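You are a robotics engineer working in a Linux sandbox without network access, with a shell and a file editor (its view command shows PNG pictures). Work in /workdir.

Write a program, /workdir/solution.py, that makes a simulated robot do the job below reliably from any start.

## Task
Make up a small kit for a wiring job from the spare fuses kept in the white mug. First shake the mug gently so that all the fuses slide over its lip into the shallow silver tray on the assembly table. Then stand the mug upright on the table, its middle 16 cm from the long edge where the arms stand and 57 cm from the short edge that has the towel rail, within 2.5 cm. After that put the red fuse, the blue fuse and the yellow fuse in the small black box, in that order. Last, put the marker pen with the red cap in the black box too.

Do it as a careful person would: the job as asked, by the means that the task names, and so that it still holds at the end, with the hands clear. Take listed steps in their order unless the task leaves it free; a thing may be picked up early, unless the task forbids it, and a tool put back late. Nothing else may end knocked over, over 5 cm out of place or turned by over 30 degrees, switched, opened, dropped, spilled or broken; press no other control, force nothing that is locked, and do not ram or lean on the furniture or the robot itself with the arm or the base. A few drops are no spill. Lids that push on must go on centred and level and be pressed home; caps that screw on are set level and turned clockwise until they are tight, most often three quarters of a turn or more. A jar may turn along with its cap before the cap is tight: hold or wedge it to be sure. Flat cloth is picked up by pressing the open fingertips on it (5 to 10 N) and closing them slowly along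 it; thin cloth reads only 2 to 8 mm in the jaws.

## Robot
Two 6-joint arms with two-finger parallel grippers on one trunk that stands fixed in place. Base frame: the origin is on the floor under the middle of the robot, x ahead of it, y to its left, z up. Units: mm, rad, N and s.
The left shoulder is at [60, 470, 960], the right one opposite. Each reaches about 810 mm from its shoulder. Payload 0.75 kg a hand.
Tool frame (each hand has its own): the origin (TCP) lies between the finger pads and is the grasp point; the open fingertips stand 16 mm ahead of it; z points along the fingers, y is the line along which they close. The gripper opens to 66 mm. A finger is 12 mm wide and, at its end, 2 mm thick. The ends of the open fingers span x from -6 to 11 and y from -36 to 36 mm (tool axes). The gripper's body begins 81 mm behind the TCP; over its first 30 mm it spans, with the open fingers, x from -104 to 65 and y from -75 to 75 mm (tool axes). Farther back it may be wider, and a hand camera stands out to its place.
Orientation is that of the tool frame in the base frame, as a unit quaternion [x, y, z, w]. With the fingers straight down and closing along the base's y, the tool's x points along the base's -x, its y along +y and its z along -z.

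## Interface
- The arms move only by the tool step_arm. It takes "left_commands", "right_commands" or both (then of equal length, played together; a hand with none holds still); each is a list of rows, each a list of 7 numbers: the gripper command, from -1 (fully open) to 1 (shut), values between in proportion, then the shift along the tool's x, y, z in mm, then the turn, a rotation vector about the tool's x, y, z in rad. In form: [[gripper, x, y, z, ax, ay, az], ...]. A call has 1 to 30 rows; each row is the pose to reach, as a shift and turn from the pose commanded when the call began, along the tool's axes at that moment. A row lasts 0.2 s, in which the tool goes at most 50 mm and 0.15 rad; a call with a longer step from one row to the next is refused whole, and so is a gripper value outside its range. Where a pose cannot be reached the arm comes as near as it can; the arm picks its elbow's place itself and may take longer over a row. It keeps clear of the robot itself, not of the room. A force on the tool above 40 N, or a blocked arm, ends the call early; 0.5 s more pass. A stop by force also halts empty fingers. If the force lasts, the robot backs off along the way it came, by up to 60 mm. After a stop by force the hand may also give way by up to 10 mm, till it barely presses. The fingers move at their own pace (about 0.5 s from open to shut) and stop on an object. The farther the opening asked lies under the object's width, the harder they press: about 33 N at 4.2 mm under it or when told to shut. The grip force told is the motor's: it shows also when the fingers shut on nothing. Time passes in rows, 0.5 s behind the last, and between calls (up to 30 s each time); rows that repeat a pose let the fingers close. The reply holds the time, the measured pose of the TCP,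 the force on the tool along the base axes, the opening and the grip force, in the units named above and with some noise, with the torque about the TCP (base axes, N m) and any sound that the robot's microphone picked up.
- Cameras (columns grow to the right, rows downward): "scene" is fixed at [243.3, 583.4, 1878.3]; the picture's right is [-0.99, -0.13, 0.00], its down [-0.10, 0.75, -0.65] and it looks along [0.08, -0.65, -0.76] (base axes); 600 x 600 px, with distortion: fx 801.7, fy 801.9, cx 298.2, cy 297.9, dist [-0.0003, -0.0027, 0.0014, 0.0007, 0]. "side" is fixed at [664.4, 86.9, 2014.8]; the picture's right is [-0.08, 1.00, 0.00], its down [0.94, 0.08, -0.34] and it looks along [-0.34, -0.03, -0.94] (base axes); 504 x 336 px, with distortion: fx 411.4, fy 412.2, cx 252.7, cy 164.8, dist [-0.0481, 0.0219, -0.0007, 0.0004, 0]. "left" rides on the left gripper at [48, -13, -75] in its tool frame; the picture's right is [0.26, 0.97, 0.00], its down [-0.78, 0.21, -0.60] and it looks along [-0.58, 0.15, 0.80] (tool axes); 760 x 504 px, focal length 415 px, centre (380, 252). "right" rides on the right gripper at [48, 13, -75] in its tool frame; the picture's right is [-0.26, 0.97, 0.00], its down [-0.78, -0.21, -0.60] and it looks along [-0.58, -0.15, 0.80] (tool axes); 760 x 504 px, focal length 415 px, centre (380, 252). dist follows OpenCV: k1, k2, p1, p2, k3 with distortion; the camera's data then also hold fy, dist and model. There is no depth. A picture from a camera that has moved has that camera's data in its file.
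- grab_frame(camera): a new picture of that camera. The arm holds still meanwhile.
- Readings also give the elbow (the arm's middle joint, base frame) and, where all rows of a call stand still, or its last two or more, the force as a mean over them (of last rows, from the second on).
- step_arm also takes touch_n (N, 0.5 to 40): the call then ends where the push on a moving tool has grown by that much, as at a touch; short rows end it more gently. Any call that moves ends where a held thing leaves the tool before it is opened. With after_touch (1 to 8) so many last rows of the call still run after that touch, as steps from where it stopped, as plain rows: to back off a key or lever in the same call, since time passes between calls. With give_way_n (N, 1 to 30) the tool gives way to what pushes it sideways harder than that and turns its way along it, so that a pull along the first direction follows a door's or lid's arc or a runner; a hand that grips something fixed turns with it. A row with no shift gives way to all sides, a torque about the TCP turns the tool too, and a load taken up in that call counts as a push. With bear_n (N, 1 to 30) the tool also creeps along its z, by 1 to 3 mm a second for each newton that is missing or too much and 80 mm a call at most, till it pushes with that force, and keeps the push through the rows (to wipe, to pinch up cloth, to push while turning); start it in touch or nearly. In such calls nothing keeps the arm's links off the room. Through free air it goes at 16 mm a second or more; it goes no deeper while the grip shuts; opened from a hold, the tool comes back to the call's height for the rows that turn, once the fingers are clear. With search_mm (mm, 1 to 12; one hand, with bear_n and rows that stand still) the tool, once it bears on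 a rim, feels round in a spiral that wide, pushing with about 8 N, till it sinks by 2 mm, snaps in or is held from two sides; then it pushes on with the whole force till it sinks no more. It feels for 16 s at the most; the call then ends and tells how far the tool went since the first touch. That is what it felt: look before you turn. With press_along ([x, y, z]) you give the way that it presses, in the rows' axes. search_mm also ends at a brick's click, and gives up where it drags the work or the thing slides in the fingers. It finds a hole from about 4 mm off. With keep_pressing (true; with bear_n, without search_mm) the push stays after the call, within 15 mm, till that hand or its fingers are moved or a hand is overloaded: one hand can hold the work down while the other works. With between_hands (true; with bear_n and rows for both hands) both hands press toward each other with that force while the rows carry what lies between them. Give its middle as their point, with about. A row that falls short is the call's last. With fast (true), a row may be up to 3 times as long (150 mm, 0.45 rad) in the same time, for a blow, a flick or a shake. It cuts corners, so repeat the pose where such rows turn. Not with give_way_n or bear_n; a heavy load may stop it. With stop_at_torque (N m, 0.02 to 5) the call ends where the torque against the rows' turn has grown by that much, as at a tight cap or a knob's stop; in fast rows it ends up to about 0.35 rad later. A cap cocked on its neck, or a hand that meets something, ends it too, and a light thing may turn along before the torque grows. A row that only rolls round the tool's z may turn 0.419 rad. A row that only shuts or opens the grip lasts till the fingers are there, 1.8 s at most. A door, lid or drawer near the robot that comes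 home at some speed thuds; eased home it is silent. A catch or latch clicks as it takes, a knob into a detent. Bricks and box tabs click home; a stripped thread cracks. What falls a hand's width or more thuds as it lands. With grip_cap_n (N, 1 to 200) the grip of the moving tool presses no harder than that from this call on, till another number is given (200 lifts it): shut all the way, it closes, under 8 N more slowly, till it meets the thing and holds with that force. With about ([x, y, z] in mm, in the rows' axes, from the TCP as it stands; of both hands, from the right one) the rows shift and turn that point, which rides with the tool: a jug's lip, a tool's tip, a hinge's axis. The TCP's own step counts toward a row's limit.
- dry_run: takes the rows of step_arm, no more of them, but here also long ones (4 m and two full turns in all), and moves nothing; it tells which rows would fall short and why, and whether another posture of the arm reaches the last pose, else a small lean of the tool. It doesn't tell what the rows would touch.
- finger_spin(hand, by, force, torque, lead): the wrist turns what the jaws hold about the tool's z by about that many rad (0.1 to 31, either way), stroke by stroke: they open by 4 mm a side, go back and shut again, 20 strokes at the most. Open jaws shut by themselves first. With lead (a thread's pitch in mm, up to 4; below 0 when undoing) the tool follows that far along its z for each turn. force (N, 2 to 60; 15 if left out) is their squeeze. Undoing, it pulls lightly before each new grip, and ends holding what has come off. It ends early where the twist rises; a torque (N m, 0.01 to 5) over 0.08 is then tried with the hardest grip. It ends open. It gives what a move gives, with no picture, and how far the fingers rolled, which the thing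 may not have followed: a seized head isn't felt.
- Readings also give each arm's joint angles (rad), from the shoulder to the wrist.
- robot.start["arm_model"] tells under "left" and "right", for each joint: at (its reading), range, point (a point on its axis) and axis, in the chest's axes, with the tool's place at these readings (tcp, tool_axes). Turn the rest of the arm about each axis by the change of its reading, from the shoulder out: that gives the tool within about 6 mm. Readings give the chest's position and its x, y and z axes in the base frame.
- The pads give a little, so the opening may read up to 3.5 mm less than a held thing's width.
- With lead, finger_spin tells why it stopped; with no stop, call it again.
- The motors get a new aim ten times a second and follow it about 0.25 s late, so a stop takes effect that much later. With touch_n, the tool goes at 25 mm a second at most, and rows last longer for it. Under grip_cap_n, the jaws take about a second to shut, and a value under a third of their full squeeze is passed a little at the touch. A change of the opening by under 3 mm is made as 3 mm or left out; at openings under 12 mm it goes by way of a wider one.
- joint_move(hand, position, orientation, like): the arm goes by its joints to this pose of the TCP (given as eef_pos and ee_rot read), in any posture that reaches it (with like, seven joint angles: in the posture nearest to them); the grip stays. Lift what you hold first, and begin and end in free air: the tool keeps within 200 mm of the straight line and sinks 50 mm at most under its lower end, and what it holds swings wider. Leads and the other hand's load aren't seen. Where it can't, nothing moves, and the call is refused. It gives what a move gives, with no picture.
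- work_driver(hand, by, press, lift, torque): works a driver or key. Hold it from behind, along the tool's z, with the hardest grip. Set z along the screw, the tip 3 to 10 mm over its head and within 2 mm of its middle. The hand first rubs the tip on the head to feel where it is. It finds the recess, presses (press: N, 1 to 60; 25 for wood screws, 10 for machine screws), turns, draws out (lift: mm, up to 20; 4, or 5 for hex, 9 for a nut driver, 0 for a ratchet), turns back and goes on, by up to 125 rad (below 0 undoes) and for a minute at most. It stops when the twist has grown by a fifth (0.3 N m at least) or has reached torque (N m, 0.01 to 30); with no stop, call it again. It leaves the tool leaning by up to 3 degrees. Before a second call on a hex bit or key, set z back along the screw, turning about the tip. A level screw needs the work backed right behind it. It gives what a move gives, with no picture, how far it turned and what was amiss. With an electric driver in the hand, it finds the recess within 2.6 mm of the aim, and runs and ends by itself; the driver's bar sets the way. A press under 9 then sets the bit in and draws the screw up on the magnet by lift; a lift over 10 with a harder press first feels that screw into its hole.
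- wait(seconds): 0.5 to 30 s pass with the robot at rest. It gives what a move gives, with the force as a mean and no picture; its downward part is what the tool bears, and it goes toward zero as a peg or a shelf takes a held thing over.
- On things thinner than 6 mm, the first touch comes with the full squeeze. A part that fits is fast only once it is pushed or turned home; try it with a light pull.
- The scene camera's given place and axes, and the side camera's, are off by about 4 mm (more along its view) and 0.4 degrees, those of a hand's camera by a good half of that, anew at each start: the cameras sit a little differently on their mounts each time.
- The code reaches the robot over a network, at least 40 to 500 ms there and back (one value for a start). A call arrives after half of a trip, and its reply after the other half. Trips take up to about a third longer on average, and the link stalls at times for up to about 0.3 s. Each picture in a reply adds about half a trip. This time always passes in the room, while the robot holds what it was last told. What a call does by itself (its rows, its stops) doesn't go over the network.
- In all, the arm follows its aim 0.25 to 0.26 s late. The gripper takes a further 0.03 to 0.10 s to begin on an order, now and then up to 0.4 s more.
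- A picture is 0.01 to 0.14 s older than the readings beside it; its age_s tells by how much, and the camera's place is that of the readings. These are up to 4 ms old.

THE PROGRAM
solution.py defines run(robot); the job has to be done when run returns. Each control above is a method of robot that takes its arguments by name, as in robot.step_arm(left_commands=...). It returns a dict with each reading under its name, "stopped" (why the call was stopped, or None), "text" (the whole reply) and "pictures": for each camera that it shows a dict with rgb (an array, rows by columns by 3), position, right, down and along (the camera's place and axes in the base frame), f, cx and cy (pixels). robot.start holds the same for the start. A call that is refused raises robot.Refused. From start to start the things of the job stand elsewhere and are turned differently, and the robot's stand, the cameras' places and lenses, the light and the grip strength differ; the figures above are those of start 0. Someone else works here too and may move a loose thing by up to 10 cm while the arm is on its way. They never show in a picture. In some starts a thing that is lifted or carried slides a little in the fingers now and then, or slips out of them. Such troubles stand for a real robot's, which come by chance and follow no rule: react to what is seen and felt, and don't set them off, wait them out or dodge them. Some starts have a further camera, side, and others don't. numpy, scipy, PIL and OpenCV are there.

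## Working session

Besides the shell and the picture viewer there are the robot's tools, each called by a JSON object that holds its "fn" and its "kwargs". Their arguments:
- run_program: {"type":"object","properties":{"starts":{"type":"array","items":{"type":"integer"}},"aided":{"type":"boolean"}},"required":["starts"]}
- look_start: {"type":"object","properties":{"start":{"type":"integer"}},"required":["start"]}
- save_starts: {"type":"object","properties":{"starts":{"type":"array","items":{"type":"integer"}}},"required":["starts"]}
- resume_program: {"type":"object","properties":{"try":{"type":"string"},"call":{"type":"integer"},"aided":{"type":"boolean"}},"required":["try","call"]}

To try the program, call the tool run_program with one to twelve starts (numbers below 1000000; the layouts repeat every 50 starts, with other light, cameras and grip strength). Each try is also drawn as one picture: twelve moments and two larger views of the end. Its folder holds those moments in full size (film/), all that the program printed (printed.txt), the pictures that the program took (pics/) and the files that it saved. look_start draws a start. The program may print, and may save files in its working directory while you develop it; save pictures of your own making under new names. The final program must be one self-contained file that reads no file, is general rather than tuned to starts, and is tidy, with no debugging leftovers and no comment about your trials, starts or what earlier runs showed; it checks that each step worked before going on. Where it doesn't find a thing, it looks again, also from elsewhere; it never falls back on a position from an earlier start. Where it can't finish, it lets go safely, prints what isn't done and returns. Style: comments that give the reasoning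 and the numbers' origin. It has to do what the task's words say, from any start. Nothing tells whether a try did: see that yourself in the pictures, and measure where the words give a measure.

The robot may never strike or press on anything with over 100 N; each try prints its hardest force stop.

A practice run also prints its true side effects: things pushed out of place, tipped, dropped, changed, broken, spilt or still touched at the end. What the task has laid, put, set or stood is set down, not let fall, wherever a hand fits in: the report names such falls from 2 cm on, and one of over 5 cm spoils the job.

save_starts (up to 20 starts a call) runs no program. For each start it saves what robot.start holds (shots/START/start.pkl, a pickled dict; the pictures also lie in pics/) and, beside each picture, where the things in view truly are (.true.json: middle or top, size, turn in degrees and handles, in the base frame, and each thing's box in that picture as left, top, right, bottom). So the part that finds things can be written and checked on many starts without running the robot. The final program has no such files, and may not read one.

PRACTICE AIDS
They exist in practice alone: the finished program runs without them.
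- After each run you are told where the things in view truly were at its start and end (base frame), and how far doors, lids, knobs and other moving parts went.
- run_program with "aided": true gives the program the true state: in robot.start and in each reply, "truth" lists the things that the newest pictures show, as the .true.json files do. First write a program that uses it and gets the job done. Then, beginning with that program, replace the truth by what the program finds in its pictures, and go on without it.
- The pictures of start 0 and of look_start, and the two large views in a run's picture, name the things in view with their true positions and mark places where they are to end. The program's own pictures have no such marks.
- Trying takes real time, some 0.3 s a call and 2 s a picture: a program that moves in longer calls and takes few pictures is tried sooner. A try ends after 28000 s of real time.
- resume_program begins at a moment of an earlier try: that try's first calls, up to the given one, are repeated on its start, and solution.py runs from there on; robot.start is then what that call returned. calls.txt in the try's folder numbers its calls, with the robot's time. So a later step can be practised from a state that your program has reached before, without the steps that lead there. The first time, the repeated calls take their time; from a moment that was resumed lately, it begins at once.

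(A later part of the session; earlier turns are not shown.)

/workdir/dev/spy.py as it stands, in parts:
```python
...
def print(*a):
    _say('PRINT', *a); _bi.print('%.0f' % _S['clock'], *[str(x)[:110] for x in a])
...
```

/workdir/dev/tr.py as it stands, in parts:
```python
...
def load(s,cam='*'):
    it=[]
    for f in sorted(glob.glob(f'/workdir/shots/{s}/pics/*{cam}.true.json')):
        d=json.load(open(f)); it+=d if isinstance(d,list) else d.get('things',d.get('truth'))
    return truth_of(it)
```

```bash
cd /workdir && cat dev/spy.py dev/lg.sh dev/fm.py dev/rl.py; ls dev runs; cat solution.py
```

```text
# ======================= DEV ONLY =======================
import pickle as _pk, time as _tm, builtins as _bi, traceback as _tb
np.set_printoptions(precision=1, suppress=True, linewidth=250)
_S = dict(T={}, depth=0, clock=0, n=0, log=[], txt=None, setbacks=[], ind=0)
def _say(*a):
    if _S['txt'] is None: _S['txt'] = open('log.txt', 'w')
    _bi.print('%6.1f' % _S['clock'], ' ' * _S['ind'], *a, file=_S['txt'], flush=True)
def print(*a):
    _say('PRINT', *a); _bi.print('%.0f' % _S['clock'], *[str(x)[:110] for x in a])
def _truth(items):
    T = _S['T']; fs = []
    for o in items:
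        n = o['name'] if o['name'] != 'parts tray' else ('tray' if o['size'][2] < 40 else 'box')
        n = 'pen' if n == 'marker pen' else n
        if n == 'fuse': fs.append(o); continue
        if n in ('tray', 'box', 'pen', 'mug') and n in T and n not in [a.held for a in _S['job'].arms] and n not in _S.get('was', ()):
            if np.abs(np.subtract(T[n]['centre'], o['centre'])).max() > 3: _say('MOVED', n, T[n]['centre'], T[n]['yaw'], '->', o['centre'], o['yaw'], o['tilt'])
        T[n] = o
    T['fuses'] = fs; _S['was'] = [a.held for a in _S['job'].arms] if 'job' in _S else []
def _true_fit(n, near=None):
    T = _S['T']
    if n == 'corner' and 'assembly table' in T:
        top = T['assembly table']['top']; return Fit(np.array([top[0] - 412, top[1] + 923, 920.]), 0.), 0
    if n in FUSES:
        if not T.get('fuses'): return None
        c = near.place + 6 * near.axes[:, 1]; o = min(T['fuses'], key=lambda o: length(o['centre'] - c))
        return Fit(np.array(o['centre']) - 6 * near.axes[:, 1], np.radians(o['yaw'])), o['tilt']
    if n not in T: return None
    o = T[n]; a = np.radians(o['yaw']); c = np.array(o['centre'], float)
    if n == 'mug': c -= 19 * flat(a)
    return Fit(np.array([c[0], c[1], c[2] if n == 'pen' else c[2] - o['size'][2] / 2]), a), o['tilt']
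class _Spy:
    def __init__(s, r): s.r = r; s.start = r.start; s.Refused = r.Refused; s.calls = 0
    def step_arm(s, **k):
        r = s.r.step_arm(**k); _S['clock'] = r['clock']; s.calls += 1
        h = 'left' if 'left_commands' in k else 'right'
        extra = [l for l in r['text'].split('\n') if not l.startswith(('left', 'right', 'chest', 'clock', 'stopped', 'truth'))]
        _say('.%d' % s.calls, h[0], len(k[h + '_commands']), np.array(r[h + '_eef_pos']), 'F', np.round(r[h + '_contact_force']), 'w', r[h + '_width'], r[h + '_grasp_force'], r['stopped'] or '', extra or '')
        return r
    def grab_frame(s, camera):
        r = s.r.grab_frame(camera=camera); s.calls += 1
        if 'truth' in r: _truth(r['truth'])
        _say('.%d' % s.calls, 'PIC', camera)
        return r
def _draw(view, name, fit, path):
    im = np.ascontiguousarray(view.rgb[..., ::-1]).copy()
    cs, _ = cv2.findContours(view.open, cv2.RETR_LIST, cv2.CHAIN_APPROX_SIMPLE); cv2.drawContours(im, cs, -1, (255, 0, 255), 1)
    R = fit.axes; o = fit.place if name in LOOSE else view.pivot + rot(fit.tilt) @ (fit.place - view.pivot)
    for m in SHAPES[name]:
        P = o + R @ m[:3]; t = R @ m[3:6]; c = P - view.eye
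        if (R @ m[6:9]) @ c > 0 or m[10]: continue
        s = np.cross(t, c); d = length(s); s /= d; r = m[9]
        P = P + np.cross(t, s) * r * r / d + s * r * np.sqrt(max(0, 1 - r * r / d / d))
        if (P - view.eye) @ view.axes[2] < 5: continue
        a, b = (np.clip(view.pixels(np.array([P - 1.2 * t, P + 1.2 * t])) - 0.5, -3000, 3000) * 16).astype(int)
        cv2.line(im, tuple(a), tuple(b), (0, 255, 0), 1, cv2.LINE_AA, 4)
    cv2.putText(im, path + ' %s q%.2f' % (name, fit.quality), (4, 20), 0, 0.7, (0, 255, 255), 2)
    cv2.imwrite(path + '.jpg', im)
def _wrap_fit(f):
    def g(view, name, *a, **k):
        _S['depth'] += 1; t = _tm.process_time()
        try: fit = f(view, name, *a, **k)
        finally: _S['depth'] -= 1
        if _S['depth'] == 0:
            if fit is None: _say('   ', f.__name__, name, None); return fit
            _S['n'] += 1; tf = _true_fit(name, fit)
            per = np.pi / 2 if name in FUSES else 2 * np.pi if name == 'mug' else np.pi
            err = 'ERR %s yaw %.1f ttilt %d' % (fit.place - tf[0].place, np.degrees(wrap(fit.heading - tf[0].heading, per)), tf[1]) if tf else ''
            _say('   #%d' % _S['n'], f.__name__, name, fit.place, 'h %.0f' % np.degrees(fit.heading), 'tilt', np.degrees(fit.tilt[:2]), 'q %.2f seen %.2f' % (fit.quality, fit.seen), err, '%.1fs' % (_tm.process_time() - t))
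            _draw(view, name, fit, 'f%03d' % _S['n'])
            _S['log'].append(dict(n=_S['n'], f=f.__name__, name=name, png=cv2.imencode('.png', view.rgb)[1] if view is not _S.get('lastview') else None, open=np.packbits(view.open), eye=view.eye, axes=view.axes, focal=view.focal, middle=view.middle,
                                  pivot=view.pivot, on_hand=view.on_hand, fit=tuple(fit), args=[tuple(x) if isinstance(x, Fit) else x for x in a if not callable(x) and not (isinstance(x, np.ndarray) and x.size > 500)], kw=k, T=dict(_S['T']),
                                  things={n: tuple(x) for n, x in _S['job'].things.items()}))
            _S['lastview'] = view
        return fit
    return g
refine, search, find_fuse = map(_wrap_fit, (refine, search, find_fuse))
def _short(x):
    if isinstance(x, Arm): return x.side
    if isinstance(x, Plan): return 'Plan(%.1f at %s h %.0f p %.0f open %.0f)' % (x.cost, x.place, np.degrees(heading_of(x.axes[:, 1])) - 90, np.degrees(np.arcsin(np.clip(-x.axes[2, 2], -1, 1))), x.opening)
    if isinstance(x, (View, Fit)): return '_'
    if isinstance(x, (tuple, list)): return ' '.join(map(_short, x))
    if isinstance(x, np.ndarray) and x.ndim > 1: return '[]'
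    if isinstance(x, float): return '%.1f' % x
    return str(x)
def _wrap(cls, n, enter=True):
    f = getattr(cls, n)
    def g(s, *a, **k):
        if enter: _say(n, _short(a))
        _S['ind'] += 1
        try: r = f(s, *a, **k)
        finally: _S['ind'] -= 1
        if r is not None and n not in ('locate', 'view_from'): _say(n, '=', _short(r), ('| off %s' % (s.place - a[0])) if n == 'press' else '')
        if n == 'settle': _say('settled', s.place - a[0], '%.1f' % np.degrees(length(rotvec(s.axes.T @ a[1]))), np.round(s.trail * 1000).astype(int).tolist())
        if n == 'take_mug' or n == 'check_grip' or (n == 'swing_mug'):
            arm = s.left if n != 'check_grip' else a[0]
            if arm.held: p, R = arm.load_pose(); _say('   LOAD', arm.held, p + (R @ [19, 0, 47.5] if arm.held == 'mug' else 0), 'tilt %.1f' % np.degrees(np.arccos(R[2, 2])), 'true(last pic)', {k: _S['T'].get(arm.held, {}).get(k) for k in ('centre', 'tilt', 'yaw')})
        if n == 'fuses_in': _say('   TRUE fuses', [(o['centre'], o['yaw'], o['tilt']) for o in _S['T'].get('fuses', [])])
        return r
    setattr(cls, n, g)
for _n in 'recover steer survey locate fuses_in check_grip get_bearings mug_shift take_mug swing_mug pour stand_mug take put draw_out fetch_fuse find_lost box_up clear_away'.split(): _wrap(Job, _n)
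for _n in 'grasp drop fingertip handle pour viewpoint'.split(): _wrap(Planner, _n, False)
for _n in 'press'.split(): _wrap(Arm, _n, False)
_init = Job.__init__
def _init2(s, robot): _init(s, robot); _S['job'] = s
Job.__init__ = _init2
_run = run
def run(robot):
    if 'truth' in robot.start: _truth(robot.start['truth'])
    t = _tm.process_time()
    try: _run(_Spy(robot))
    except Exception: _say(_tb.format_exc()); _bi.print(_tb.format_exc()[-400:])
    finally:
        _pk.dump(_S['log'], open('fits.pkl', 'wb'))
        m, c = _true_fit('mug'), _true_fit('corner')
        if m and c: print('RESULT mug axis', (m[0].place - c[0].place - [160, -570, 0])[:2], 'cpu %.0f' % (_tm.process_time() - t))
#!/bin/bash
# lg.sh run from to [all]
awk -v a=${2:-0} -v b=${3:-99999} '$1+0>=a && $1+0<=b' /workdir/runs/$1/log.txt | { [ -n "$4" ] && cat || grep -v -E '^ *[0-9.]+ +\.[0-9]+ (l|r|PIC)|viewpoint =|locate |settled|survey '; } | sed -E 's/ +/ /g; s/\[ /[/g' | cut -c1-${W:-200}
import sys,cv2,numpy as np
# fm.py cols scale run n n n ... [run n ...]   (n:z = zoom x2 round the fit)
cols,sc=int(sys.argv[1]),float(sys.argv[2]); ims=[]
for a in sys.argv[3:]:
    if 'start' in a: run=a; continue
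    im=cv2.imread(f'/workdir/runs/{run}/f{int(a.split(":")[0]):03d}.jpg')
    if ':' in a:
        g=(im[...,1]>200)&(im[...,0]<90)&(im[...,2]<90); g[:30]=0; ys,xs=np.nonzero(g); c=np.clip([int(np.median(xs)),int(np.median(ys))],[190,126],[im.shape[1]-190,im.shape[0]-126]) if len(xs) else (380,252)
        top=im[:28,:400].copy(); im=cv2.resize(im[c[1]-126:c[1]+126,c[0]-190:c[0]+190],None,fx=2,fy=2,interpolation=cv2.INTER_CUBIC); im[:28,:400]=top
    ims.append(cv2.resize(im,None,fx=sc*min(1,504/im.shape[0]),fy=sc*min(1,504/im.shape[0]),interpolation=cv2.INTER_AREA))
H=max(i.shape[0] for i in ims);W=max(i.shape[1] for i in ims)
M=np.zeros((H*((len(ims)+cols-1)//cols),W*cols,3),np.uint8)
for k,i in enumerate(ims): M[k//cols*H:k//cols*H+i.shape[0],k%cols*W:k%cols*W+i.shape[1]]=i
cv2.imwrite('/workdir/v/a.png',M)
from lib import *
def fits(run):
    png=None
    for e in pickle.load(open(f'/workdir/runs/{run}/fits.pkl','rb')):
        if e['png'] is not None: png=e['png']
        e['png']=png; e['things']={n:Fit(*x) for n,x in e['things'].items()}; e['fit']=Fit(*e['fit']); e['run']=run
        yield e
def view(e):
    rgb=cv2.imdecode(e['png'],1)
    v=View(dict(rgb=rgb,position=e['eye'],right=e['axes'][0],down=e['axes'][1],along=e['axes'][2],f=e['focal'][0],fy=e['focal'][1],cx=e['middle'][0],cy=e['middle'][1]))
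    v.open=np.unpackbits(e['open'])[:v.open.size].reshape(v.open.shape).copy(); v.pivot,v.on_hand=e['pivot'],e['on_hand']; v.gaps=v.edge_gaps()
    return v
dev:
aided.py
aided2.py
base.py
build.sh
data.py
e1.py
e2.py
e3.py
e4.py
fm.py
lag.py
last.sh
lg.sh
lib.py
mont.py
mp.py
ov.py
rl.py
show.py
spy.py
summ.py
t_arm.py
t_corner.py
t_dims.py
t_edge.py
t_edge2.py
t_finger.py
t_fuse.py
t_fuse2.py
t_hand.py
t_handle.py
t_handle2.py
t_lay.py
t_mug.py
t_mugs.py
t_pen.py
t_plan.py
t_scene.py
tr.py

runs:
004_start3
005_start3
006_start3
007_start3
008_start3
009_start3
010_start3
011_start0
011_start1
011_start17
011_start2
011_start34
011_start4
011_start5
011_start6
012_start2
012_start6
013_start2
014_start2
015_start0
015_start1
015_start17
015_start3
015_start34
015_start4
016_start3
016_start34
"""Makes up a fuse kit: pours the fuses from the mug into the tray, stands the mug at its place,
and puts the red, the blue and the yellow fuse and then the marker pen into the black box.

Things are found by matching their outlines in the pictures: roughly with the fixed cameras, and
exactly with the camera of the hand that is about to touch them. A hand's readings are some
millimetres and degrees off, but its camera is off with it, so every last approach is steered by
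that camera. Poses and paths are chosen against a simple model of the hand and of the things.

Units are mm, rad and N, in the base frame. A pose is a pair of a place and a matrix whose columns
are the axes. The sizes of the things and of the fingers were measured in calibrated pictures.
"""
from collections import namedtuple
from functools import partial
from itertools import chain

import cv2
import numpy as np
from scipy.spatial.transform import Rotation

# ---------------------------------------------------------------------------------- geometry

UP = np.array([0.0, 0.0, 1.0])
DEGREE = np.pi / 180
RANDOM = np.random.default_rng(0)

TABLE = 920.0                                 # height of the table's top
TRAY_SIZE = np.array([160.0, 110.0, 30.0])
BOX_SIZE = np.array([130.0, 120.0, 55.0])
WALL, FLOOR = 3.5, 4.0                        # thickness, in both the tray and the box
MUG_RADIUS, MUG_HEIGHT = 39.0, 95.0
PEN_SIZE = np.array([135.0, 18.0, 18.0])
FUSE_BODY = np.array([29.0, 20.0, 8.0])       # the two blades stand out along its +y
BLADE = 12.0
# Centre line of the mug's handle, which defines the mug's +x.
HANDLE = np.array([(r, 0, z) for r, z in (
    (40, 79.5), (48, 80.3), (56, 78), (63.3, 73.3), (68.7, 66.6), (71.7, 58.5), (72, 50),
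    (69.6, 42), (65.6, 35.2), (61, 29), (55.5, 23.2), (48.6, 18), (40, 14.5))])


def rot(vector):
    """Rotation matrices of rotation vectors."""
    return Rotation.from_rotvec(vector).as_matrix()


def rotvec(matrix):
    return Rotation.from_matrix(matrix).as_rotvec()


def flat(angle):
    """The level unit vector with this heading."""
    return np.array([np.cos(angle), np.sin(angle), 0.0])


def heading_of(vector):
    return np.arctan2(vector[..., 1], vector[..., 0])


def length(vector):
    return np.linalg.norm(vector, axis=-1)


def ramp(value, low, high):
    """0 at `low`, 1 at `high`, and constant beyond."""
    return np.clip((value - low) / (high - low), 0, 1)


def wrap(angle, period=2 * np.pi):
    return (angle + period / 2) % period - period / 2


def grid(*axes):
    """All combinations of the values, one to a row."""
    return np.stack(np.meshgrid(*axes, indexing="ij"), -1).reshape(-1, len(axes)).astype(float)


def turned(axes, vectors):
    """Each vector turned by its own matrix."""
    return (axes @ np.asarray(vectors, float)[..., None])[..., 0]


def tool_axes(heading, pitch):
    """A tool that points along `heading`, `pitch` under the horizon, and closes level."""
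    return rot(np.multiply.outer(heading, UP)) @ rot(np.multiply.outer(np.pi / 2 + pitch, [0, 1, 0]))


def finger_corners(opening, depths=(0, 42, 58, 72)):
    """Corners of the wedge-shaped fingers at these depths from the tip: [finger, depth, corner, xyz]."""
    sections = []
    for depth in depths:
        back, front = -2.5 - 0.19 * depth, np.interp(depth, (0, 42, 58, 72), (8.9, 17.7, 31, 33))
        inner, outer = 0.04 * depth, 1.2 + 0.37 * min(depth, 64)
        sections.append([[x, opening / 2 + y, 16 - depth]
                         for x, y in ((back, inner), (front, inner), (front, outer), (back, outer))])
    return np.array([sections, sections]) * [[[[1, -1, 1]]], [[[1, 1, 1]]]]


# ------------------------------------------------------------------------- matching outlines

# What a mark on a shape asks of its pixel: an edge, or a colour. A negative kind asks for its absence.
EDGE, DARK, WHITE, WARM, RED, BLUE, YELLOW = range(7)
FUSES = {"red fuse": RED, "blue fuse": BLUE, "yellow fuse": YELLOW}    # in the task's order
LOOSE = (*FUSES, "pen")                       # these may lie any way; the rest stand upright
BINS = 12                                     # edge directions are told apart in steps of 15 degrees
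NEUTRAL = 0.4                                 # a hidden mark counts as much as one on clutter


class Fit(namedtuple("Fit", "place heading tilt quality seen score", defaults=(0 * UP, 0, 0, 0))):
    """A shape found in a view, with how well the marks in view fit (0 to 1), their share of all
    marks, and both as one score. The tilt (a rotation vector) is a fuse's or the pen's own; for a
    thing that stands on the table it is the camera's error."""

    @property
< truncated lines 329-617 >
...---------------- what the hand must keep clear of

# A box with its upright edges rounded by `radius`. Coming nearer than `margin` costs, and a touch
# costs `weight`. Throughout the planning, a cost of 1 is a blemish and one of 10 is a real risk.
Solid = namedtuple("Solid", "middle half margin weight radius axes", defaults=(0, np.eye(3)))


def walls(size):
    """The four walls of a tray, thickened outward so that no finger slips through unnoticed."""
    outs = [flat(quarter * np.pi / 2) for quarter in range(4)]
    return [Solid(out * (size / 2 - WALL + 4) + size / 2 * UP, np.where(abs(out) > 0.5, 4, size / 2), 5, 10)
            for out in outs]


SIZES = {"tray": TRAY_SIZE, "box": BOX_SIZE}
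PARTS = {
    **{name: [Solid(0 * UP, FUSE_BODY / 2 - 0.5, 3, 5), Solid((0, 16, 0), (11.5, BLADE / 2, 3.5), 3, 5)]
       for name in FUSES},
    "tray": walls(TRAY_SIZE),
    "box": walls(BOX_SIZE),
    "mug": [Solid(UP * MUG_HEIGHT / 2, UP * MUG_HEIGHT / 2, 18, 30, MUG_RADIUS), Solid((58, 0, 48), (19, 7, 37), 18, 30)],
    "pen": [Solid(0 * UP, PEN_SIZE / 2, 8, 8)],
    # The table, a little sunk since fingertips may touch it, and the other tools and parts, which
    # stand from 290 mm behind its edge on and are up to 150 mm tall.
    "edge": [Solid((0, 0, -110), (2000, 2000, 100), 5, 20), Solid((590, 0, 50), (300, 2000, 100), 10, 4)],
}


def pose_of(name, fit):
    """The pose that a fit stands for. The round pen's roll about its own axis means nothing."""
    if name == "pen":
        along = fit.axes[:, 0]
        return fit.place, rot(heading_of(along) * UP) @ rot([0, -np.arcsin(along[2]), 0])
    return fit.place, fit.axes if name in FUSES else rot(fit.heading * UP)


def apparent_pose(tcp, fit):
    """A standing thing's pose with the lean that the hand's tilt error lends it."""
    return tcp + rot(fit.tilt) @ (fit.place - tcp), fit.axes


def fit_of(place, axes):
    tilt = np.cross(UP, axes[:, 2])
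    tilt *= np.arctan2(length(tilt), axes[2, 2]) / (length(tilt) + 1e-9)
    return Fit(place, heading_of(rot(-tilt) @ axes[:, 0]), tilt)


def is_inside(name, fit, points, margin=0.0):
    """Which points lie over the floor of the tray or the box."""
    return (abs((points - fit.place) @ rot(fit.heading * UP)) < SIZES[name] / 2 - WALL + margin)[..., :2].all(axis=-1)


def hide_walls(view, name, fit):
    """Covers those walls of the tray or the box that stand between the camera and its floor."""
    size = SIZES[name]
    for quarter in range(4):
        out, along = flat(quarter * np.pi / 2), flat((quarter + 1) * np.pi / 2)
        corners = grid(abs(out) @ size / 2 - [0, WALL], np.array([-1, 1]) * (abs(along) @ size / 2), (0, size[2]))
        frame = rot(fit.heading * UP) @ np.c_[out, along, UP]
        if (view.eye - fit.place) @ frame[:, 0] > corners[:, 0].min():
            view.cover(fit.place + corners @ frame.T, 3)


def outline(name):
    """Points on the surface of a thing that can be held, in its own frame."""
    if name == "mug":
        return np.array([MUG_RADIUS * flat(a) + z * UP for a in np.arange(12) * np.pi / 6 for z in (0, 48, 95)])
    if name == "pen":
        return np.array([(x, 8.5 * np.sin(a), 8.5 * np.cos(a)) for x in (-67, -25, 25, 67) for a in np.arange(6) * np.pi / 3])
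    return np.vstack([grid((-1, 1), (-1, 1), (-1, 1)) * FUSE_BODY / 2, grid((-11.5, 11.5), [10 + BLADE], [0])])


def hand_points(opening):
    """Points on the fingers, their rail, the two camera housings and the wrist (tool frame)."""
    return np.vstack([finger_corners(opening, (0, 5, 10, 16, 23, 31, 42, 58, 72)).reshape(-1, 3),
                      grid((-30, 33), (-75, -38, 0, 38, 75), (-72, -105)), grid((-104, -70), (-25, 25), (-88, -130)),
                      grid([65], (-25, 0, 25), (-75, -100)), grid((-35, 35), (-35, 35), (-150, -200))])


def hand_solids(place, axes):
    """A hand as something for the other one to keep well away from."""
    return [Solid(place + axes @ middle, half, 45, 30, 0, axes)
            for middle, half in (((0, 0, -28), (25, 50, 44)), ((-20, 0, -140), (85, 75, 68)))]


def solids_of(name, place, axes):
    return [part._replace(middle=place + axes @ part.middle, axes=axes) for part in PARTS[name]]


def gap(solid, points):
    """Distance of points from a solid, negative inside."""
    x, y, z = np.moveaxis(abs((points - np.float32(solid.middle)) @ np.float32(solid.axes)) - np.float32(solid.half), -1, 0)
    across = np.hypot(np.maximum(x, 0), np.maximum(y, 0)) + np.minimum(np.maximum(x, y), 0) - solid.radius
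    return np.hypot(np.maximum(across, 0), np.maximum(z, 0)) + np.minimum(np.maximum(across, z), 0)


def crowding(solids, points, places, axes, room=0.0):
    """Cost of having these points at each pose; `room` widens all margins."""
    points = np.float32(places[:, None] + points @ np.swapaxes(axes, -1, -2))
    cost = np.zeros(len(places))
    for solid in solids:
        cost += solid.weight * np.maximum(1 - gap(solid, points).min(axis=1) / (solid.margin + room), 0) ** 2
    return cost


# ---------------------------------------------------------------------------------- the arms

UPPER_ARM, FOREARM, HAND = 305.9, 300.0, 200.0    # shoulder to elbow to wrist to TCP, from arm_model
OPEN = 66.0
# Where a joint turns back, friction holds it until its aim has crossed this much slack, or a little more.
SLACK = np.array([4, 24, 14, 4, 6, 5]) / 1000


class Setback(Exception):
    """A step went wrong in a way that another go may mend."""


def strain(joints):
    """Cost of postures. The hard limits lie a little inside the joints' ranges, clear of the straight
    wrist, and clear of the straight elbow, where friction reads as a large force."""
    _, shoulder, elbow, roll, wrist, spin = np.moveaxis(joints, -1, 0)
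    cost = 0
    for angle, easy, hard in ((elbow, 0.9, 0.5), (elbow, 2.2, 2.6), (shoulder, -0.4, -0.8), (shoulder, 1.15, 1.3),
                              (abs(roll), 1.6, 2.7), (wrist, 0.6, 0.3), (wrist, 2.0, 2.16), (abs(spin), 2.2, 2.95)):
        share = np.maximum((angle - easy) / (hard - easy), 0)
        cost = cost + 3 * np.minimum(share, 1) ** 2 + 100 * (share > 1) * share
    return cost


class Arm:
    """One arm with its gripper and camera."""

    def __init__(self, robot, side):
        self.robot, self.side = robot, side
        self.shoulder = np.add(robot.start["chest position"], [60, 470 if side == "left" else -470, 0])
        self.read(robot.start)
        self.aim, self.opening, self.force = self.at, OPEN, 200
        self.way_out = None                  # where to withdraw to while the fingers are among things
        self.sense = np.zeros(6)             # in which each joint was last driven
        self.held, self.grip = None, None    # the name of what is held and its pose in the tool frame
        picture = robot.start["pictures"][side]
        self.eye = self.axes.T @ (picture["position"] - self.place)
        self.eye_axes = np.array([picture["right"], picture["down"], picture["along"]]) @ self.axes
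        self.mount_errors = []

    def read(self, reply):
        self.place = np.array(reply[self.side + "_eef_pos"], float)
        self.axes = Rotation.from_quat(reply[self.side + "_ee_rot"]).as_matrix()
        self.width = reply[self.side + "_width"]
        self.at = self.joints(self.place, self.axes)

    def joints(self, places, axes):
        """Waist, shoulder, elbow, forearm roll, wrist pitch and tool roll for poses, elbow up."""
        wrist = places - HAND * axes[..., 2] - self.shoulder
        cosine = (length(wrist) ** 2 - UPPER_ARM ** 2 - FOREARM ** 2) / (2 * UPPER_ARM * FOREARM)
        waist, elbow = heading_of(wrist), np.arccos(np.clip(cosine, -1, 1))
        shoulder = (np.arctan2(length(wrist[..., :2]), wrist[..., 2])
                    - np.arctan2(FOREARM * np.sin(elbow), UPPER_ARM + FOREARM * np.cos(elbow)))
        rest = np.swapaxes(tool_axes(waist, shoulder + elbow - np.pi / 2), -1, -2) @ axes
        return np.stack([waist, shoulder, elbow, heading_of(rest[..., 2]), np.arccos(np.clip(rest[..., 2, 2], -1, 1)),
                         np.arctan2(rest[..., 2, 1], -rest[..., 2, 0])], axis=-1)

    def poses(self, joints):
        waist, shoulder, elbow, roll, wrist, spin = np.moveaxis(joints, -1, 0)
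        upper, fore = (tool_axes(waist, angle - np.pi / 2) for angle in (shoulder, shoulder + elbow))
        axes = fore @ tool_axes(roll, wrist - np.pi / 2) @ rot(np.multiply.outer(spin, UP))
        return self.shoulder + UPPER_ARM * upper[..., 2] + FOREARM * fore[..., 2] + HAND * axes[..., 2], axes

    def load_points(self):
        return self.grip[0] + outline(self.held) @ self.grip[1].T if self.held else np.zeros((0, 3))

    def points(self):
        """The hand as it is now, with what it holds (tool frame)."""
        return np.vstack([hand_points(self.width), self.load_points()])

    def load_pose(self):
        return self.place + self.axes @ self.grip[0], self.axes @ self.grip[1]

    def take_on(self, name, place, axes):
        """Notes that the thing at this pose now moves with the hand."""
        self.held, self.grip = name, ((place - self.place) @ self.axes, self.axes.T @ axes)

    def holding_at(self, places, axes):
        """Tool poses that bring the held thing to these poses."""
        axes = axes @ self.grip[1].T
        return places - turned(axes, self.grip[0]), axes

    def send(self, aims, wobble=0 * UP, **options):
        """Plays these joint aims as rows, every other one shifted by `wobble` either way."""
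        for first in range(0, len(aims), 30):
            part = aims[first:first + 30]
            (origin, frame), (places, axes) = self.poses(self.aim), self.poses(part)
            places[:-1] += np.outer((-1) ** np.arange(len(part) - 1), wobble)
            rows = np.c_[np.full(len(part), 1 - 2 * self.opening / OPEN), (places - origin) @ frame, rotvec(frame.T @ axes)]
            reply = self.robot.step_arm(**{self.side + "_commands": rows.tolist()}, **options)
            self.read(reply)
            self.aim = part[-1]
            # A stop leaves the aim where the arm is; so does a row that falls short, without a word.
            if reply["stopped"] or length(self.place - places[-1]) > 55:
                self.aim, self.sense = self.at, np.zeros(6)
                raise Setback(f"the {self.side} arm was stopped: {reply['stopped'] or 'out of reach'}")

    def follow(self, path, pace, **options):
        """Runs through joint angles at `pace` mm a row. The soft joints trail their aims, so each aim
        keeps the lead that it has now, and jumps the slack where its joint has to turn back."""
        aims, wanted, lead = [self.aim], self.at, self.aim - self.at
        for joints in path:
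            moves = abs(joints - wanted) > 0.002    # about 1 mm at the tool
            sense = np.where(moves, np.sign(joints - wanted), self.sense)
            wanted, lead, self.sense = np.where(moves, joints, wanted), lead + (sense - self.sense) * SLACK / 2, sense
            aims.append(wanted + lead)
        places, axes = self.poses(np.array(aims))
        turns = length(rotvec(np.swapaxes(axes[:-1], 1, 2) @ axes[1:]))
        rows = np.r_[0, np.cumsum(np.maximum(length(np.diff(places, axis=0)) / pace, turns / min(pace / 120, 0.13)) + 1e-6)]
        steps = np.linspace(0, rows[-1], int(rows[-1]) + 2)[1:]
        self.send(np.array([[np.interp(step, rows, column) for column in np.transpose(aims)]
                            for step in [*steps, steps[-1]]]), **options)

    def line(self, place, axes, pace=12.0, **options):
        """Goes straight to a pose, as far as that can be reached."""
        turn = rotvec(self.axes.T @ axes)
        shares = np.linspace(0, 1, int(max(length(place - self.place) / 3, length(turn) / 0.03)) + 2)[1:, None]
        path = self.joints(self.place + shares * (place - self.place), self.axes @ rot(shares * turn))
        if path[:, 2].min() < min(0.3, self.at[2] - 0.05):
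            raise Setback(f"the {self.side} arm can't reach that far")
        self.follow(path, pace, **options)

    def press(self, place, axes, back=UP):
        """Advances to a pose from the direction `back` until something is in the way, and returns how
        far short it stayed.

        The force reading is mostly friction, so a touch is told by the tool staying behind. The arm
        gives by 1 to 2 N a mm, and stages of 7 mm keep a touch light.
        """
        distance = (self.place - place) @ back
        for left in np.linspace(distance, 0, int(abs(distance) / 7) + 2)[1:]:
            self.line(place + left * back, axes, 4)
            if (self.place - place) @ back > left + 3.5:    # friction may do that once, but not twice
                before = self.place
                self.line(self.place - 3 * back, axes, 4)
                if (before - self.place) @ back < 1:
                    break
        return (self.place - place) @ back

    def withdraw(self):
        way_out, self.way_out = self.way_out, None
        if way_out:
            self.line(*way_out, 8)

    def set_opening(self, opening, force=200, rows=4):
        self.opening, self.force = min(opening, OPEN), force
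        self.send(np.tile(self.aim, (rows, 1)), grip_cap_n=force)

    def look(self):
        """A new view from the hand's camera. The open fingers in it show how the camera is mounted."""
        picture = self.robot.grab_frame(camera=self.side)["pictures"][self.side]
        if self.width > 40 and not self.held and len(self.mount_errors) < 4:
            self.mount_errors.append(mount_error(picture, self.place, self.axes, self.width))
        error = max(self.mount_errors, key=lambda found: found[1], default=[0 * UP])[0]
        return View({**picture, "position": picture["position"] - self.axes @ error}, (self.place, self.axes, self.width))

def run(robot):
    import pickle
    out=[]
    for side,sg in (('right',1),('left',-1)):
        arm=Arm(robot,side)
        for r,h,pitch in ((260,0,90),(340,0,90),(420,20,90),(480,30,85),(520,40,70),(600,45,60),(660,50,45),(730,55,25),(600,55,30),(450,40,45)):
            place=arm.shoulder*[1,1,0]+r*flat(sg*h*DEGREE)+1110*UP; axes=tool_axes(sg*h*DEGREE,pitch*DEGREE)
            J=arm.joints(place,axes)
            if J[2]<0.55: place[2]-=40; J=arm.joints(place,axes)
            if J[2]<0.55: continue
            try:
                arm.follow(np.linspace(arm.at,J,10)[1:],8); base=arm.aim.copy(); rec=[]
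                for d in (1,-1,1):
                    to=base+d*np.array([.015,.04,-.04,.02,.02,.02])
                    arm.send(np.vstack([np.linspace(arm.aim,to,6)[1:],to])); rec.append(arm.aim-arm.at)
                arm.sense=np.array([1,1,-1,1,1,1.])
                out.append((side,r,pitch,arm.at,arm.place,np.array(rec)))
            except Setback as e: print(e)
        arm.follow(np.linspace(arm.at,arm.joints(np.r_[300,arm.shoulder[1],1190],tool_axes(0,np.pi/2)),10)[1:],12)
    pickle.dump(out,open('probe.pkl','wb'))
```

```bash
cd /workdir && export OMP_NUM_THREADS=1 OPENBLAS_NUM_THREADS=1 && python - <<'E'
import pickle, numpy as np
np.set_printoptions(precision=1, suppress=True, linewidth=220)
for run in ('016_start3','016_start34'):
    print(run)
    for side,r,pitch,at,place,rec in pickle.load(open(f'runs/{run}/probe.pkl','rb')):
        print(side[0],r,pitch,np.round(at[1:3],2),'slack',(rec[2]-rec[1])*1000,'mid',(rec[2]+rec[1])*500)
E
```

```text
016_start3
r 260 90 [-0.1  1.5] slack [  7.7  23.3 -12.9   1.    5.8  12.2] mid [-3.3 -3.8 -0.4  0.7  0.5 -4.4]
r 340 90 [0.2 1.2] slack [ -0.   32.1 -19.3   9.2  11.    1.3] mid [ -0.6 -13.1   5.7   2.2  -6.8   0.4]
r 420 90 [0.5 0.9] slack [  4.2  38.2 -21.8   7.9  10.9   4.6] mid [ -5.4 -16.3   2.7   5.1  -4.   -7.2]
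r 480 85 [0.7 0.5] slack [12.  35.5 -5.2  0.4  1.5 10.2] mid [ -3.9 -17.2   1.1   6.2  -4.6  -1.9]
r 520 70 [0.6 0.7] slack [ 3.7 32.8 -4.9 14.1  2.2 -1.8] mid [ -4.6 -15.9  -0.4   9.2  -3.4  -3.3]
r 600 60 [0.8 0.6] slack [  2.2  41.6 -16.6   4.9  10.2   1.3] mid [ -2.5 -19.5  -4.5   8.   -3.8   1.3]
r 660 45 [0.8 0.6] slack [ 7.1 42.1 -8.6  3.7 -0.5  5.6] mid [ -2.6 -25.6   0.7  10.8  -4.8  -3.7]
r 730 25 [1.  0.5] slack [  5.   52.  -27.9   4.2  11.7   5.4] mid [ -0.8 -29.1   2.4  10.5  -7.7  -0.2]
r 600 30 [0.5 1.2] slack [ 7.5 37.  -9.8 -5.1 -4.3 11.6] mid [ -5.1 -21.    2.5  23.4  -8.3 -17.5]
r 450 45 [0.  1.6] slack [  1.8  29.1 -13.   18.    3.4  -7.3] mid [ -3.6 -12.9  -1.    9.3  -3.6  -3.9]
l 260 90 [-0.1  1.5] slack [  6.9  27.2 -15.7   5.3   4.7   8.1] mid [-14.8  -1.3  -7.9  13.8   5.2 -16.5]
l 340 90 [0.2 1.2] slack [-3.  22.3 -3.5 13.4 -0.8  0.8] mid [-11.8  -9.7  -0.9  13.1  -0.  -13.3]
l 420 90 [0.5 0.9] slack [  6.5  41.6 -25.   10.4  12.3   5.2] mid [ -4.1 -13.    5.8   5.9  -5.6  -4.6]
l 480 85 [0.7 0.6] slack [  5.2  44.2 -19.6   7.4   8.5   7.6] mid [ -2.7 -15.5   3.8   6.1  -3.6  -0.2]
l 520 70 [0.6 0.7] slack [  3.6  37.6 -13.1  10.5   6.9  -4. ] mid [ -3.8 -13.6   4.3   4.1  -5.8  -2.2]
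l 600 60 [0.8 0.6] slack [  3.8  44.3 -21.2  12.2  15.4  -1.6] mid [  0.1 -14.6   1.9   0.7  -4.3   0. ]
l 660 45 [0.8 0.6] slack [  3.9  45.1 -12.9   9.5   2.4   2.3] mid [  0.3 -18.9   2.4  -1.2  -4.2   1.3]
l 730 25 [1.  0.5] slack [  4.8  48.3 -13.3   7.8  -6.6   0.1] mid [ -1.8 -23.1   7.9   3.5  -9.2  -8. ]
l 600 30 [0.4 1.2] slack [  4.5  39.4 -14.7  10.9   5.6  -1. ] mid [ -0.5 -11.8   0.    3.1  -6.1  -6.9]
l 450 45 [0.  1.6] slack [  3.8  34.  -23.6  14.5  14.9   0.4] mid [-5.5 -2.1 -3.8 10.3 -0.3 -9.5]
016_start34
r 260 90 [-0.1  1.5] slack [  2.2  31.6 -15.1   6.8   7.6  -0.7] mid [ 2.7 -5.8  2.4 -2.2 -4.3  1.7]
r 340 90 [0.2 1.2] slack [  7.   31.4 -14.1   5.3  10.6  11.9] mid [ -0.8 -11.8   1.2   0.2  -3.3  -1.2]
r 420 90 [0.5 0.8] slack [  4.   41.  -18.4   5.2  13.1   5.8] mid [ -4.3 -17.2   7.7   7.7  -6.8  -5.7]
r 480 85 [0.7 0.6] slack [  3.2  53.7 -33.1   1.3  19.6  -0.1] mid [ -5.8 -23.1   8.7   8.3  -7.1  -3.1]
r 520 70 [0.6 0.7] slack [  3.1  43.6 -21.7   9.2  13.8   1.3] mid [ -4.2 -22.3   3.6   9.6  -6.2  -1.8]
r 600 60 [0.8 0.6] slack [ 1.8 39.9 -7.2 11.3  4.4 -2.4] mid [ -3.2 -18.7  -4.8   9.8  -0.1  -2.1]
r 660 45 [0.8 0.6] slack [ 6.6 39.2  0.9  5.6  1.1  5. ] mid [ -1.5 -23.2  -0.4   7.   -5.4   0.4]
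r 730 25 [1.  0.5] slack [ 3.  44.3 -4.   4.   0.1  2.5] mid [ -3.  -34.6  18.2  15.1 -16.8  -4. ]
r 600 30 [0.4 1.2] slack [  4.6  41.3 -20.3   2.   15.1  -2.6] mid [ -5.  -18.1  -2.5  31.1  -3.5 -20.4]
r 450 45 [0.  1.6] slack [  3.4  34.  -18.8  10.    9.5   1.7] mid [ -6.4 -10.   -3.8  13.5  -3.4 -10.6]
l 260 90 [-0.1  1.5] slack [  7.4  25.9 -19.5   3.9  13.5   9.8] mid [ 11.2  -2.1  -7.7 -11.9   3.9   9.7]
l 340 90 [0.2 1.2] slack [  7.9  28.  -14.4   3.1   8.6  10. ] mid [  6.1 -14.4   2.5 -12.1  -1.9   4.4]
l 420 90 [0.5 0.9] slack [  4.2  33.4 -19.1  10.9  10.7   5.3] mid [  8.9 -17.3  -5.4 -14.9   2.7   7. ]
l 480 85 [0.7 0.5] slack [ 5.9 27.4  4.1  7.9 -8.4  0.4] mid [  6.8 -24.4  -3.4 -15.4   0.5   2.9]
l 520 70 [0.6 0.7] slack [ 3.4 27.4 -3.1 10.1  0.5  0.5] mid [  7.1 -23.7  -3.5 -15.7  -4.1   4.3]
l 600 60 [0.8 0.6] slack [ 3.6 36.7 -4.4  8.7  0.8  3.8] mid [  5.3 -31.7   0.7 -18.6  -5.    2. ]
l 660 45 [0.8 0.6] slack [  9.6  41.  -11.1   0.5   5.2   7.9] mid [  4.6 -36.    1.2 -19.7  -8.1   9.4]
l 730 25 [1.  0.5] slack [ 6.6 38.2 -7.3  1.8 13.5 12.8] mid [  2.8 -36.8  -4.3 -20.9  -3.9   5.5]
l 600 30 [0.4 1.2] slack [  5.9  36.2 -20.5   2.5  12.7   6.4] mid [  7.7 -28.4  -6.8 -40.7  -4.7  30.1]
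l 450 45 [0.  1.6] slack [ 4.  20.6 -8.3  7.5  5.6  0.6] mid [  9.2 -14.2  -6.8 -25.3  -5.3  14.5]
```

```bash
cd /workdir && for r in 014_start2 015_start3; do echo $r; W=150 dev/lg.sh $r | grep -E 'search (tray|box)|refine|grasp =|press =|find_fuse.* q 0.[7-9]' | sed -E 's/ERR.*ttilt/tt/; s/ [0-9.]+s$//' | awk '$1>100' | head -62 | cut -c1-125; done
```

```text
014_start2
 105.8 #23 search tray [392.2 13.2 916.8] h -5 tilt [1. 1.5] q 0.88 seen 0.51 tt 0
 110.7 #24 search tray [387.3 13.2 911.2] h 175 tilt [1.4 -0.2] q 0.89 seen 0.49 tt 0
 127.7 #25 search tray [383.8 14.9 914.5] h 175 tilt [1.5 -0.6] q 0.93 seen 0.68 tt 0
 127.7 #26 find_fuse red fuse [400.6 33.7 916.1] h 224 tilt [-29.9 45.4] q 0.87 seen 1.00 tt 16
 127.7 #27 find_fuse blue fuse [362.3 25.3 922.7] h 294 tilt [1.4 1.4] q 0.90 seen 1.00 tt 180
 127.7 #28 find_fuse yellow fuse [392. -9.7 921.7] h 53 tilt [2.8 -0.2] q 0.92 seen 1.00 tt 0
 135.1 #29 refine mug [431.6 125.3 973.7] h -177 tilt [-0.9 0.2] q 0.83 seen 0.17 tt 5
 155.0 press = 15.6 | off [2.6 -3.9 15.7]
 171.9 #31 search tray [388.6 15.3 920. ] h -1 tilt [0. 0.] q 0.73 seen 0.83 tt 0
 187.6 #33 search box [383.9 -333.4 918.8] h 88 tilt [-0.2 -0.9] q 0.95 seen 0.80 tt 0
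 191.9 #34 search tray [386.2 16.7 916. ] h -5 tilt [0.9 -0.1] q 0.90 seen 0.69 tt 0
 191.9 #35 find_fuse red fuse [399.4 36.1 921.1] h 238 tilt [-33.1 53. ] q 0.86 seen 1.00 tt 16
 191.9 #36 find_fuse blue fuse [363.8 27.6 924.5] h 295 tilt [0.8 2.3] q 0.88 seen 1.00 tt 180
 191.9 #37 find_fuse yellow fuse [393.9 -7.2 922.5] h 52 tilt [4.9 2. ] q 0.93 seen 1.00 tt 0
 191.9 grasp = Plan(18.7 at [402.1 27.8 926.3] h -72 p 60 open 24) 
 191.9 grasp = Plan(1.2 at [358.3 25. 937.8] h 25 p 70 open 45) 
 191.9 grasp = Plan(18.0 at [403.7 26.9 925.1] h -65 p 50 open 24) 
 191.9 grasp = Plan(5.3 at [389.6 -2.6 934.4] h 66 p 80 open 40) 
 191.9 grasp = Plan(18.7 at [402.1 27.8 926.3] h -72 p 60 open 24) 
 191.9 grasp = Plan(47.4 at [387.4 44.7 926.7] h -230 p 48 open 16) 
 191.9 grasp = Plan(51.0 at [355.2 25.9 935.4] h 11 p 30 open 37) 
 191.9 grasp = Plan(18.0 at [403.7 26.9 925.1] h -65 p 50 open 24) 
 191.9 grasp = Plan(44.0 at [381.9 2.1 930.9] h -218 p 50 open 37) 
 191.9 grasp = Plan(18.7 at [402.1 27.8 926.3] h -72 p 60 open 24) 
 208.0 #38 refine red fuse [399.4 36.1 921.1] h 238 tilt [-33.1 53. ] q 0.40 seen 0.00 tt 16
 220.1 #39 search box [383.7 -333.3 918.4] h 88 tilt [-0.2 -0.5] q 0.94 seen 0.82 tt 0
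 224.3 #40 search tray [383.9 17.9 916.8] h 175 tilt [0.1 -0.3] q 0.92 seen 0.66 tt 0
 224.3 #41 find_fuse red fuse [398.4 33.3 922.7] h 220 tilt [-35.7 42.7] q 0.86 seen 1.00 tt 16
 224.3 #42 find_fuse blue fuse [362.3 27.7 925.6] h 295 tilt [3.2 2.5] q 0.91 seen 1.00 tt 180
 224.3 #43 find_fuse yellow fuse [392.5 -6.8 922.6] h 52 tilt [6.1 1.7] q 0.94 seen 1.00 tt 0
 224.3 grasp = Plan(2.7 at [403.7 29.7 933. ] h 33 p 60 open 48) 
 224.3 grasp = Plan(1.5 at [354.8 24.3 938.8] h 25 p 60 open 45) 
 224.3 grasp = Plan(2.1 at [403.6 29.9 933. ] h 40 p 60 open 48) 
 224.3 grasp = Plan(6.8 at [388.2 -2.2 934.1] h 67 p 80 open 40) 
 224.3 grasp = Plan(2.7 at [403.7 29.7 933. ] h 33 p 60 open 48) 
 224.3 grasp = Plan(45.2 at [385.6 42.4 926.8] h -230 p 39 open 16) 
 224.3 grasp = Plan(68.1 at [346.3 24.7 932.6] h -169 p 40 open 45) 
 224.3 grasp = Plan(1.8 at [401.4 28. 932.7] h 40 p 70 open 48) 
 224.3 grasp = Plan(58.0 at [385. -2.3 932.5] h -31 p 30 open 37) 
 224.3 grasp = Plan(2.5 at [401.3 28.1 932.7] h 33 p 70 open 48) 
 235.5 #44 refine red fuse [403.3 37.7 917.9] h 217 tilt [-23.3 49.6] q 0.88 seen 1.00 tt 16
 243.1 #45 refine red fuse [406.4 41.5 917.6] h 216 tilt [-17.1 42.7] q 0.92 seen 1.00 tt 17
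 258.4 press = 16.6 | off [-1. 1. 17.]
 270.7 #46 search box [382.6 -335.8 918.3] h 88 tilt [0.5 -1.5] q 0.93 seen 0.77 tt 0
 274.8 #47 search tray [388.6 19.5 916.6] h -6 tilt [0.3 0.4] q 0.88 seen 0.78 tt 0
 274.8 #48 find_fuse red fuse [402.3 36.1 924. ] h 231 tilt [-24.4 57.3] q 0.86 seen 1.00 tt 17
 274.8 #49 find_fuse blue fuse [366.2 30.4 924.7] h 295 tilt [2.3 2.5] q 0.89 seen 1.00 tt 180
 274.8 #50 find_fuse yellow fuse [395.8 -4.7 923.7] h 52 tilt [4.9 -0.5] q 0.93 seen 1.00 tt 0
 274.8 grasp = Plan(7.6 at [402.4 35.9 932.1] h -254 p 50 open 24) 
 274.8 grasp = Plan(1.8 at [355.3 25.2 935.5] h -155 p 70 open 45) 
 274.8 grasp = Plan(7.2 at [404.8 27.7 929.2] h -74 p 60 open 24) 
 274.8 grasp = Plan(6.2 at [391.6 -0. 935.5] h 66 p 80 open 40) 
 274.8 grasp = Plan(7.0 at [406.3 26.8 928. ] h -67 p 50 open 24) 
 274.8 grasp = Plan(34.5 at [390.5 45.6 929.2] h -231 p 45 open 16) 
 274.8 grasp = Plan(49.4 at [365.1 40.9 937.6] h -51 p 50 open 40) 
 274.8 grasp = Plan(6.6 at [403.8 31.2 928. ] h -74 p 50 open 24) 
 274.8 grasp = Plan(49.1 at [383.9 4.7 932. ] h -218 p 50 open 37) 
 274.8 grasp = Plan(7.7 at [408.3 22.2 928. ] h -67 p 50 open 24) 
 286.3 #51 refine red fuse [385.5 65.1 904. ] h 227 tilt [-47.3 48.5] q 0.92 seen 0.95 tt 17
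 298.4 #52 search box [385.9 -334.3 918.5] h 88 tilt [-0.1 -0.6] q 0.95 seen 0.77 tt 0
 302.5 #53 search tray [389.3 16. 913.9] h 175 tilt [2.2 0.5] q 0.90 seen 0.73 tt 0
 302.5 #54 find_fuse red fuse [402.6 32.3 921.5] h 233 tilt [-26.5 57.5] q 0.86 seen 1.00 tt 17
015_start3
 100.6 #20 search tray [422.6 -120.2 907.4] h 53 tilt [0.1 -0.4] q 0.71 seen 0.52 tt 0
 107.8 #21 search tray [440.3 -87. 905.7] h 51 tilt [-3.5 0.4] q 0.78 seen 0.55 tt 0
 114.4 #22 search tray [422. -121.9 906.4] h 53 tilt [0.7 -0.9] q 0.67 seen 0.56 tt 0
 119.6 #23 search tray [443.9 -88.7 897.2] h 53 tilt [-2. 0.3] q 0.68 seen 0.69 tt 0
 124.4 #24 search tray [421.8 -119.4 897. ] h 53 tilt [1.4 -1.8] q 0.72 seen 0.52 tt 0
 129.4 #25 search tray [421.9 -120.2 893.2] h 53 tilt [2.2 -2.1] q 0.68 seen 0.60 tt 0
 134.9 #26 search tray [450.4 -92.5 891.7] h 52 tilt [0. 1.7] q 0.77 seen 0.47 tt 0
 141.3 #27 search tray [444.4 -87.7 891.4] h 52 tilt [-1.5 -0.3] q 0.72 seen 0.55 tt 0
 147.0 #28 search tray [449.7 -93.9 892.3] h 52 tilt [0.2 1.7] q 0.79 seen 0.44 tt 0
 154.3 #29 search tray [437.2 -92.5 899.2] h 52 tilt [-1.2 -0.8] q 0.79 seen 0.52 tt 0
 159.5 #30 search tray [493.8 -212.5 900.6] h 52 tilt [3.3 -0.6] q 0.54 seen 0.71 tt 0
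 165.8 #31 search tray [430.6 -109.6 898.4] h 55 tilt [-0. -0.1] q 0.53 seen 0.40 tt 0
 171.8 #32 search tray [428. -119.5 900.6] h 53 tilt [1. -1.5] q 0.64 seen 0.50 tt 0
 179.0 #33 search tray [458.5 -95.9 897.2] h 52 tilt [-0.8 -0.7] q 0.79 seen 0.45 tt 0
 185.7 #34 search tray [461. -100.2 897.3] h 52 tilt [0.9 0.1] q 0.84 seen 0.50 tt 0
 191.4 #35 search tray [451.7 -98.1 896.6] h 51 tilt [-5.5 -0.4] q 0.84 seen 0.43 tt 0
 198.6 #36 search tray [452.6 -94.9 898.7] h 52 tilt [-1.5 -1.9] q 0.85 seen 0.54 tt 0
 203.5 #37 search tray [458.6 -101.6 899.6] h 54 tilt [1.7 0. ] q 0.78 seen 0.47 tt 0
 210.0 #38 search tray [446. -91.5 902.1] h 52 tilt [-3.5 -3.2] q 0.89 seen 0.62 tt 0
 228.0 #39 search tray [446.6 -98.8 909.5] h 52 tilt [-1.5 -0.9] q 0.89 seen 0.80 tt 0
 228.0 #40 find_fuse red fuse [452.4 -116.6 929.1] h 130 tilt [2.4 -13. ] q 0.93 seen 1.00 tt 20
 228.0 #41 find_fuse blue fuse [446.3 -144.3 934.7] h 110 tilt [-1.2 -7.3] q 0.96 seen 1.00 tt 20
 228.0 #42 find_fuse yellow fuse [467. -89.9 917.7] h 116 tilt [-5.1 3. ] q 0.77 seen 1.00 tt 0
 234.4 #43 refine mug [440.3 154.7 980.3] h -180 tilt [-0.2 -1.3] q 0.76 seen 0.23 tt 7
 246.7 press = 12.4 | off [1.4 -0.6 12.4]
 261.0 #45 search tray [439.3 -95.2 920. ] h 51 tilt [0. 0.] q 0.85 seen 0.83 tt 0
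 277.5 #47 search box [397.6 -307.1 918. ] h 124 tilt [-5.5 -0.2] q 0.94 seen 0.83 tt 0
 281.3 #48 search tray [444.7 -92.7 915.1] h 51 tilt [-4.2 -0.6] q 0.92 seen 0.83 tt 0
 281.3 #49 find_fuse red fuse [452.6 -110.5 931.2] h 129 tilt [5.2 -14.4] q 0.89 seen 1.00 tt 20
 281.3 #50 find_fuse blue fuse [447.8 -138.6 933.7] h 112 tilt [7.4 -3.4] q 0.95 seen 1.00 tt 20
 281.3 #51 find_fuse yellow fuse [467.1 -84.2 923.3] h 117 tilt [-3. 1.2] q 0.77 seen 1.00 tt 0
 281.3 grasp = Plan(1.5 at [451.8 -111.3 941.7] h 45 p 70 open 45) 
 281.3 grasp = Plan(23.5 at [443.2 -104.1 935.8] h -244 p 40 open 48) 
 291.6 #52 refine red fuse [450.7 -113.8 928.5] h 134 tilt [3.6 -15.4] q 0.93 seen 0.93 tt 20
 295.2 #53 refine red fuse [450. -111.1 928.9] h 133 tilt [3.2 -14.4] q 0.91 seen 1.00 tt 20
 305.0 press = 0.9 | off [-0.9 0.6 0.9]
 316.6 #54 refine box [398.6 -308.6 916.5] h 124 tilt [-4.9 0.4] q 0.96 seen 0.35 tt 0
 319.4 #55 refine box [399.7 -309.7 915.7] h 124 tilt [-4.8 0.3] q 0.96 seen 0.33 tt 0
 335.6 press = 4.5 | off [1. 1. 4.5]
 344.3 #56 search box [401.4 -313.2 918.8] h 124 tilt [-4.3 0.6] q 0.92 seen 0.83 tt 0
 344.3 #57 find_fuse red fuse [403.4 -309.2 932. ] h 114 tilt [-6.1 -0.7] q 0.96 seen 1.00 tt 0
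 348.2 #58 search box [402. -313.3 919.9] h 124 tilt [-4.2 0.5] q 0.91 seen 0.81 tt 0
 348.2 #59 find_fuse red fuse [404.3 -309.6 932.3] h 113 tilt [-2.1 0.6] q 0.96 seen 1.00 tt 0
 352.9 #60 search tray [445.5 -93.1 915.8] h 52 tilt [-4.6 -0.5] q 0.93 seen 0.82 tt 0
 352.9 #61 find_fuse blue fuse [435.4 -144.6 923.4] h 133 tilt [0.8 3.4] q 0.96 seen 1.00 tt 0
 352.9 #62 find_fuse yellow fuse [468.2 -83.7 923.9] h 120 tilt [-0. -0.] q 0.81 seen 1.00 tt 0
 352.9 grasp = Plan(10.8 at [436.7 -143.4 936.7] h 43 p 60 open 37) 
 352.9 grasp = Plan(91.2 at [424.4 -139.5 930.6] h -234 p 40 open 40) 
 363.8 #63 refine blue fuse [435.3 -150.2 923.5] h 134 tilt [-1.5 6. ] q 0.98 seen 1.00 tt 0
 366.6 #64 refine blue fuse [435. -148.4 923.1] h 134 tilt [-2. 5.6] q 0.98 seen 1.00 tt 0
 372.7 press = 39.1 | off [0.2 -0.7 39.1]
 383.7 #65 search box [405.1 -318.3 919.9] h 124 tilt [-2. 1.9] q 0.91 seen 0.82 tt 0
 383.7 #66 find_fuse red fuse [407.8 -315.7 932.5] h 113 tilt [-7.3 2.4] q 0.96 seen 1.00 tt 0
 387.8 #67 search tray [444.5 -93.3 915.1] h 52 tilt [-4.3 -0.9] q 0.92 seen 0.81 tt 0
 387.8 #68 find_fuse blue fuse [434.4 -144.7 921.8] h 133 tilt [-2.3 1.6] q 0.97 seen 1.00 tt 0
 387.8 #69 find_fuse yellow fuse [466.8 -83.9 923.1] h 119 tilt [1.1 -0.5] q 0.80 seen 1.00 tt 0
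 387.8 grasp = Plan(13.0 at [431.6 -147.4 934.5] h 43 p 80 open 37) 
 387.8 grasp = Plan(87.9 at [418.5 -141.3 932.9] h -33 p 30 open 48) 
 397.1 #70 refine blue fuse [434.9 -150.2 921.7] h 134 tilt [-8.3 2.5] q 0.98 seen 0.95 tt 0
 400.4 #71 refine blue fuse [434.4 -146.9 922.2] h 134 tilt [-10.5 5.6] q 0.99 seen 0.94 tt 0
 409.1 press = 10.3 | off [-0.3 1. 10.4]
 419.5 #72 search box [399.6 -310.1 917.6] h 124 tilt [-4.9 0.8] q 0.89 seen 0.85 tt 0
```

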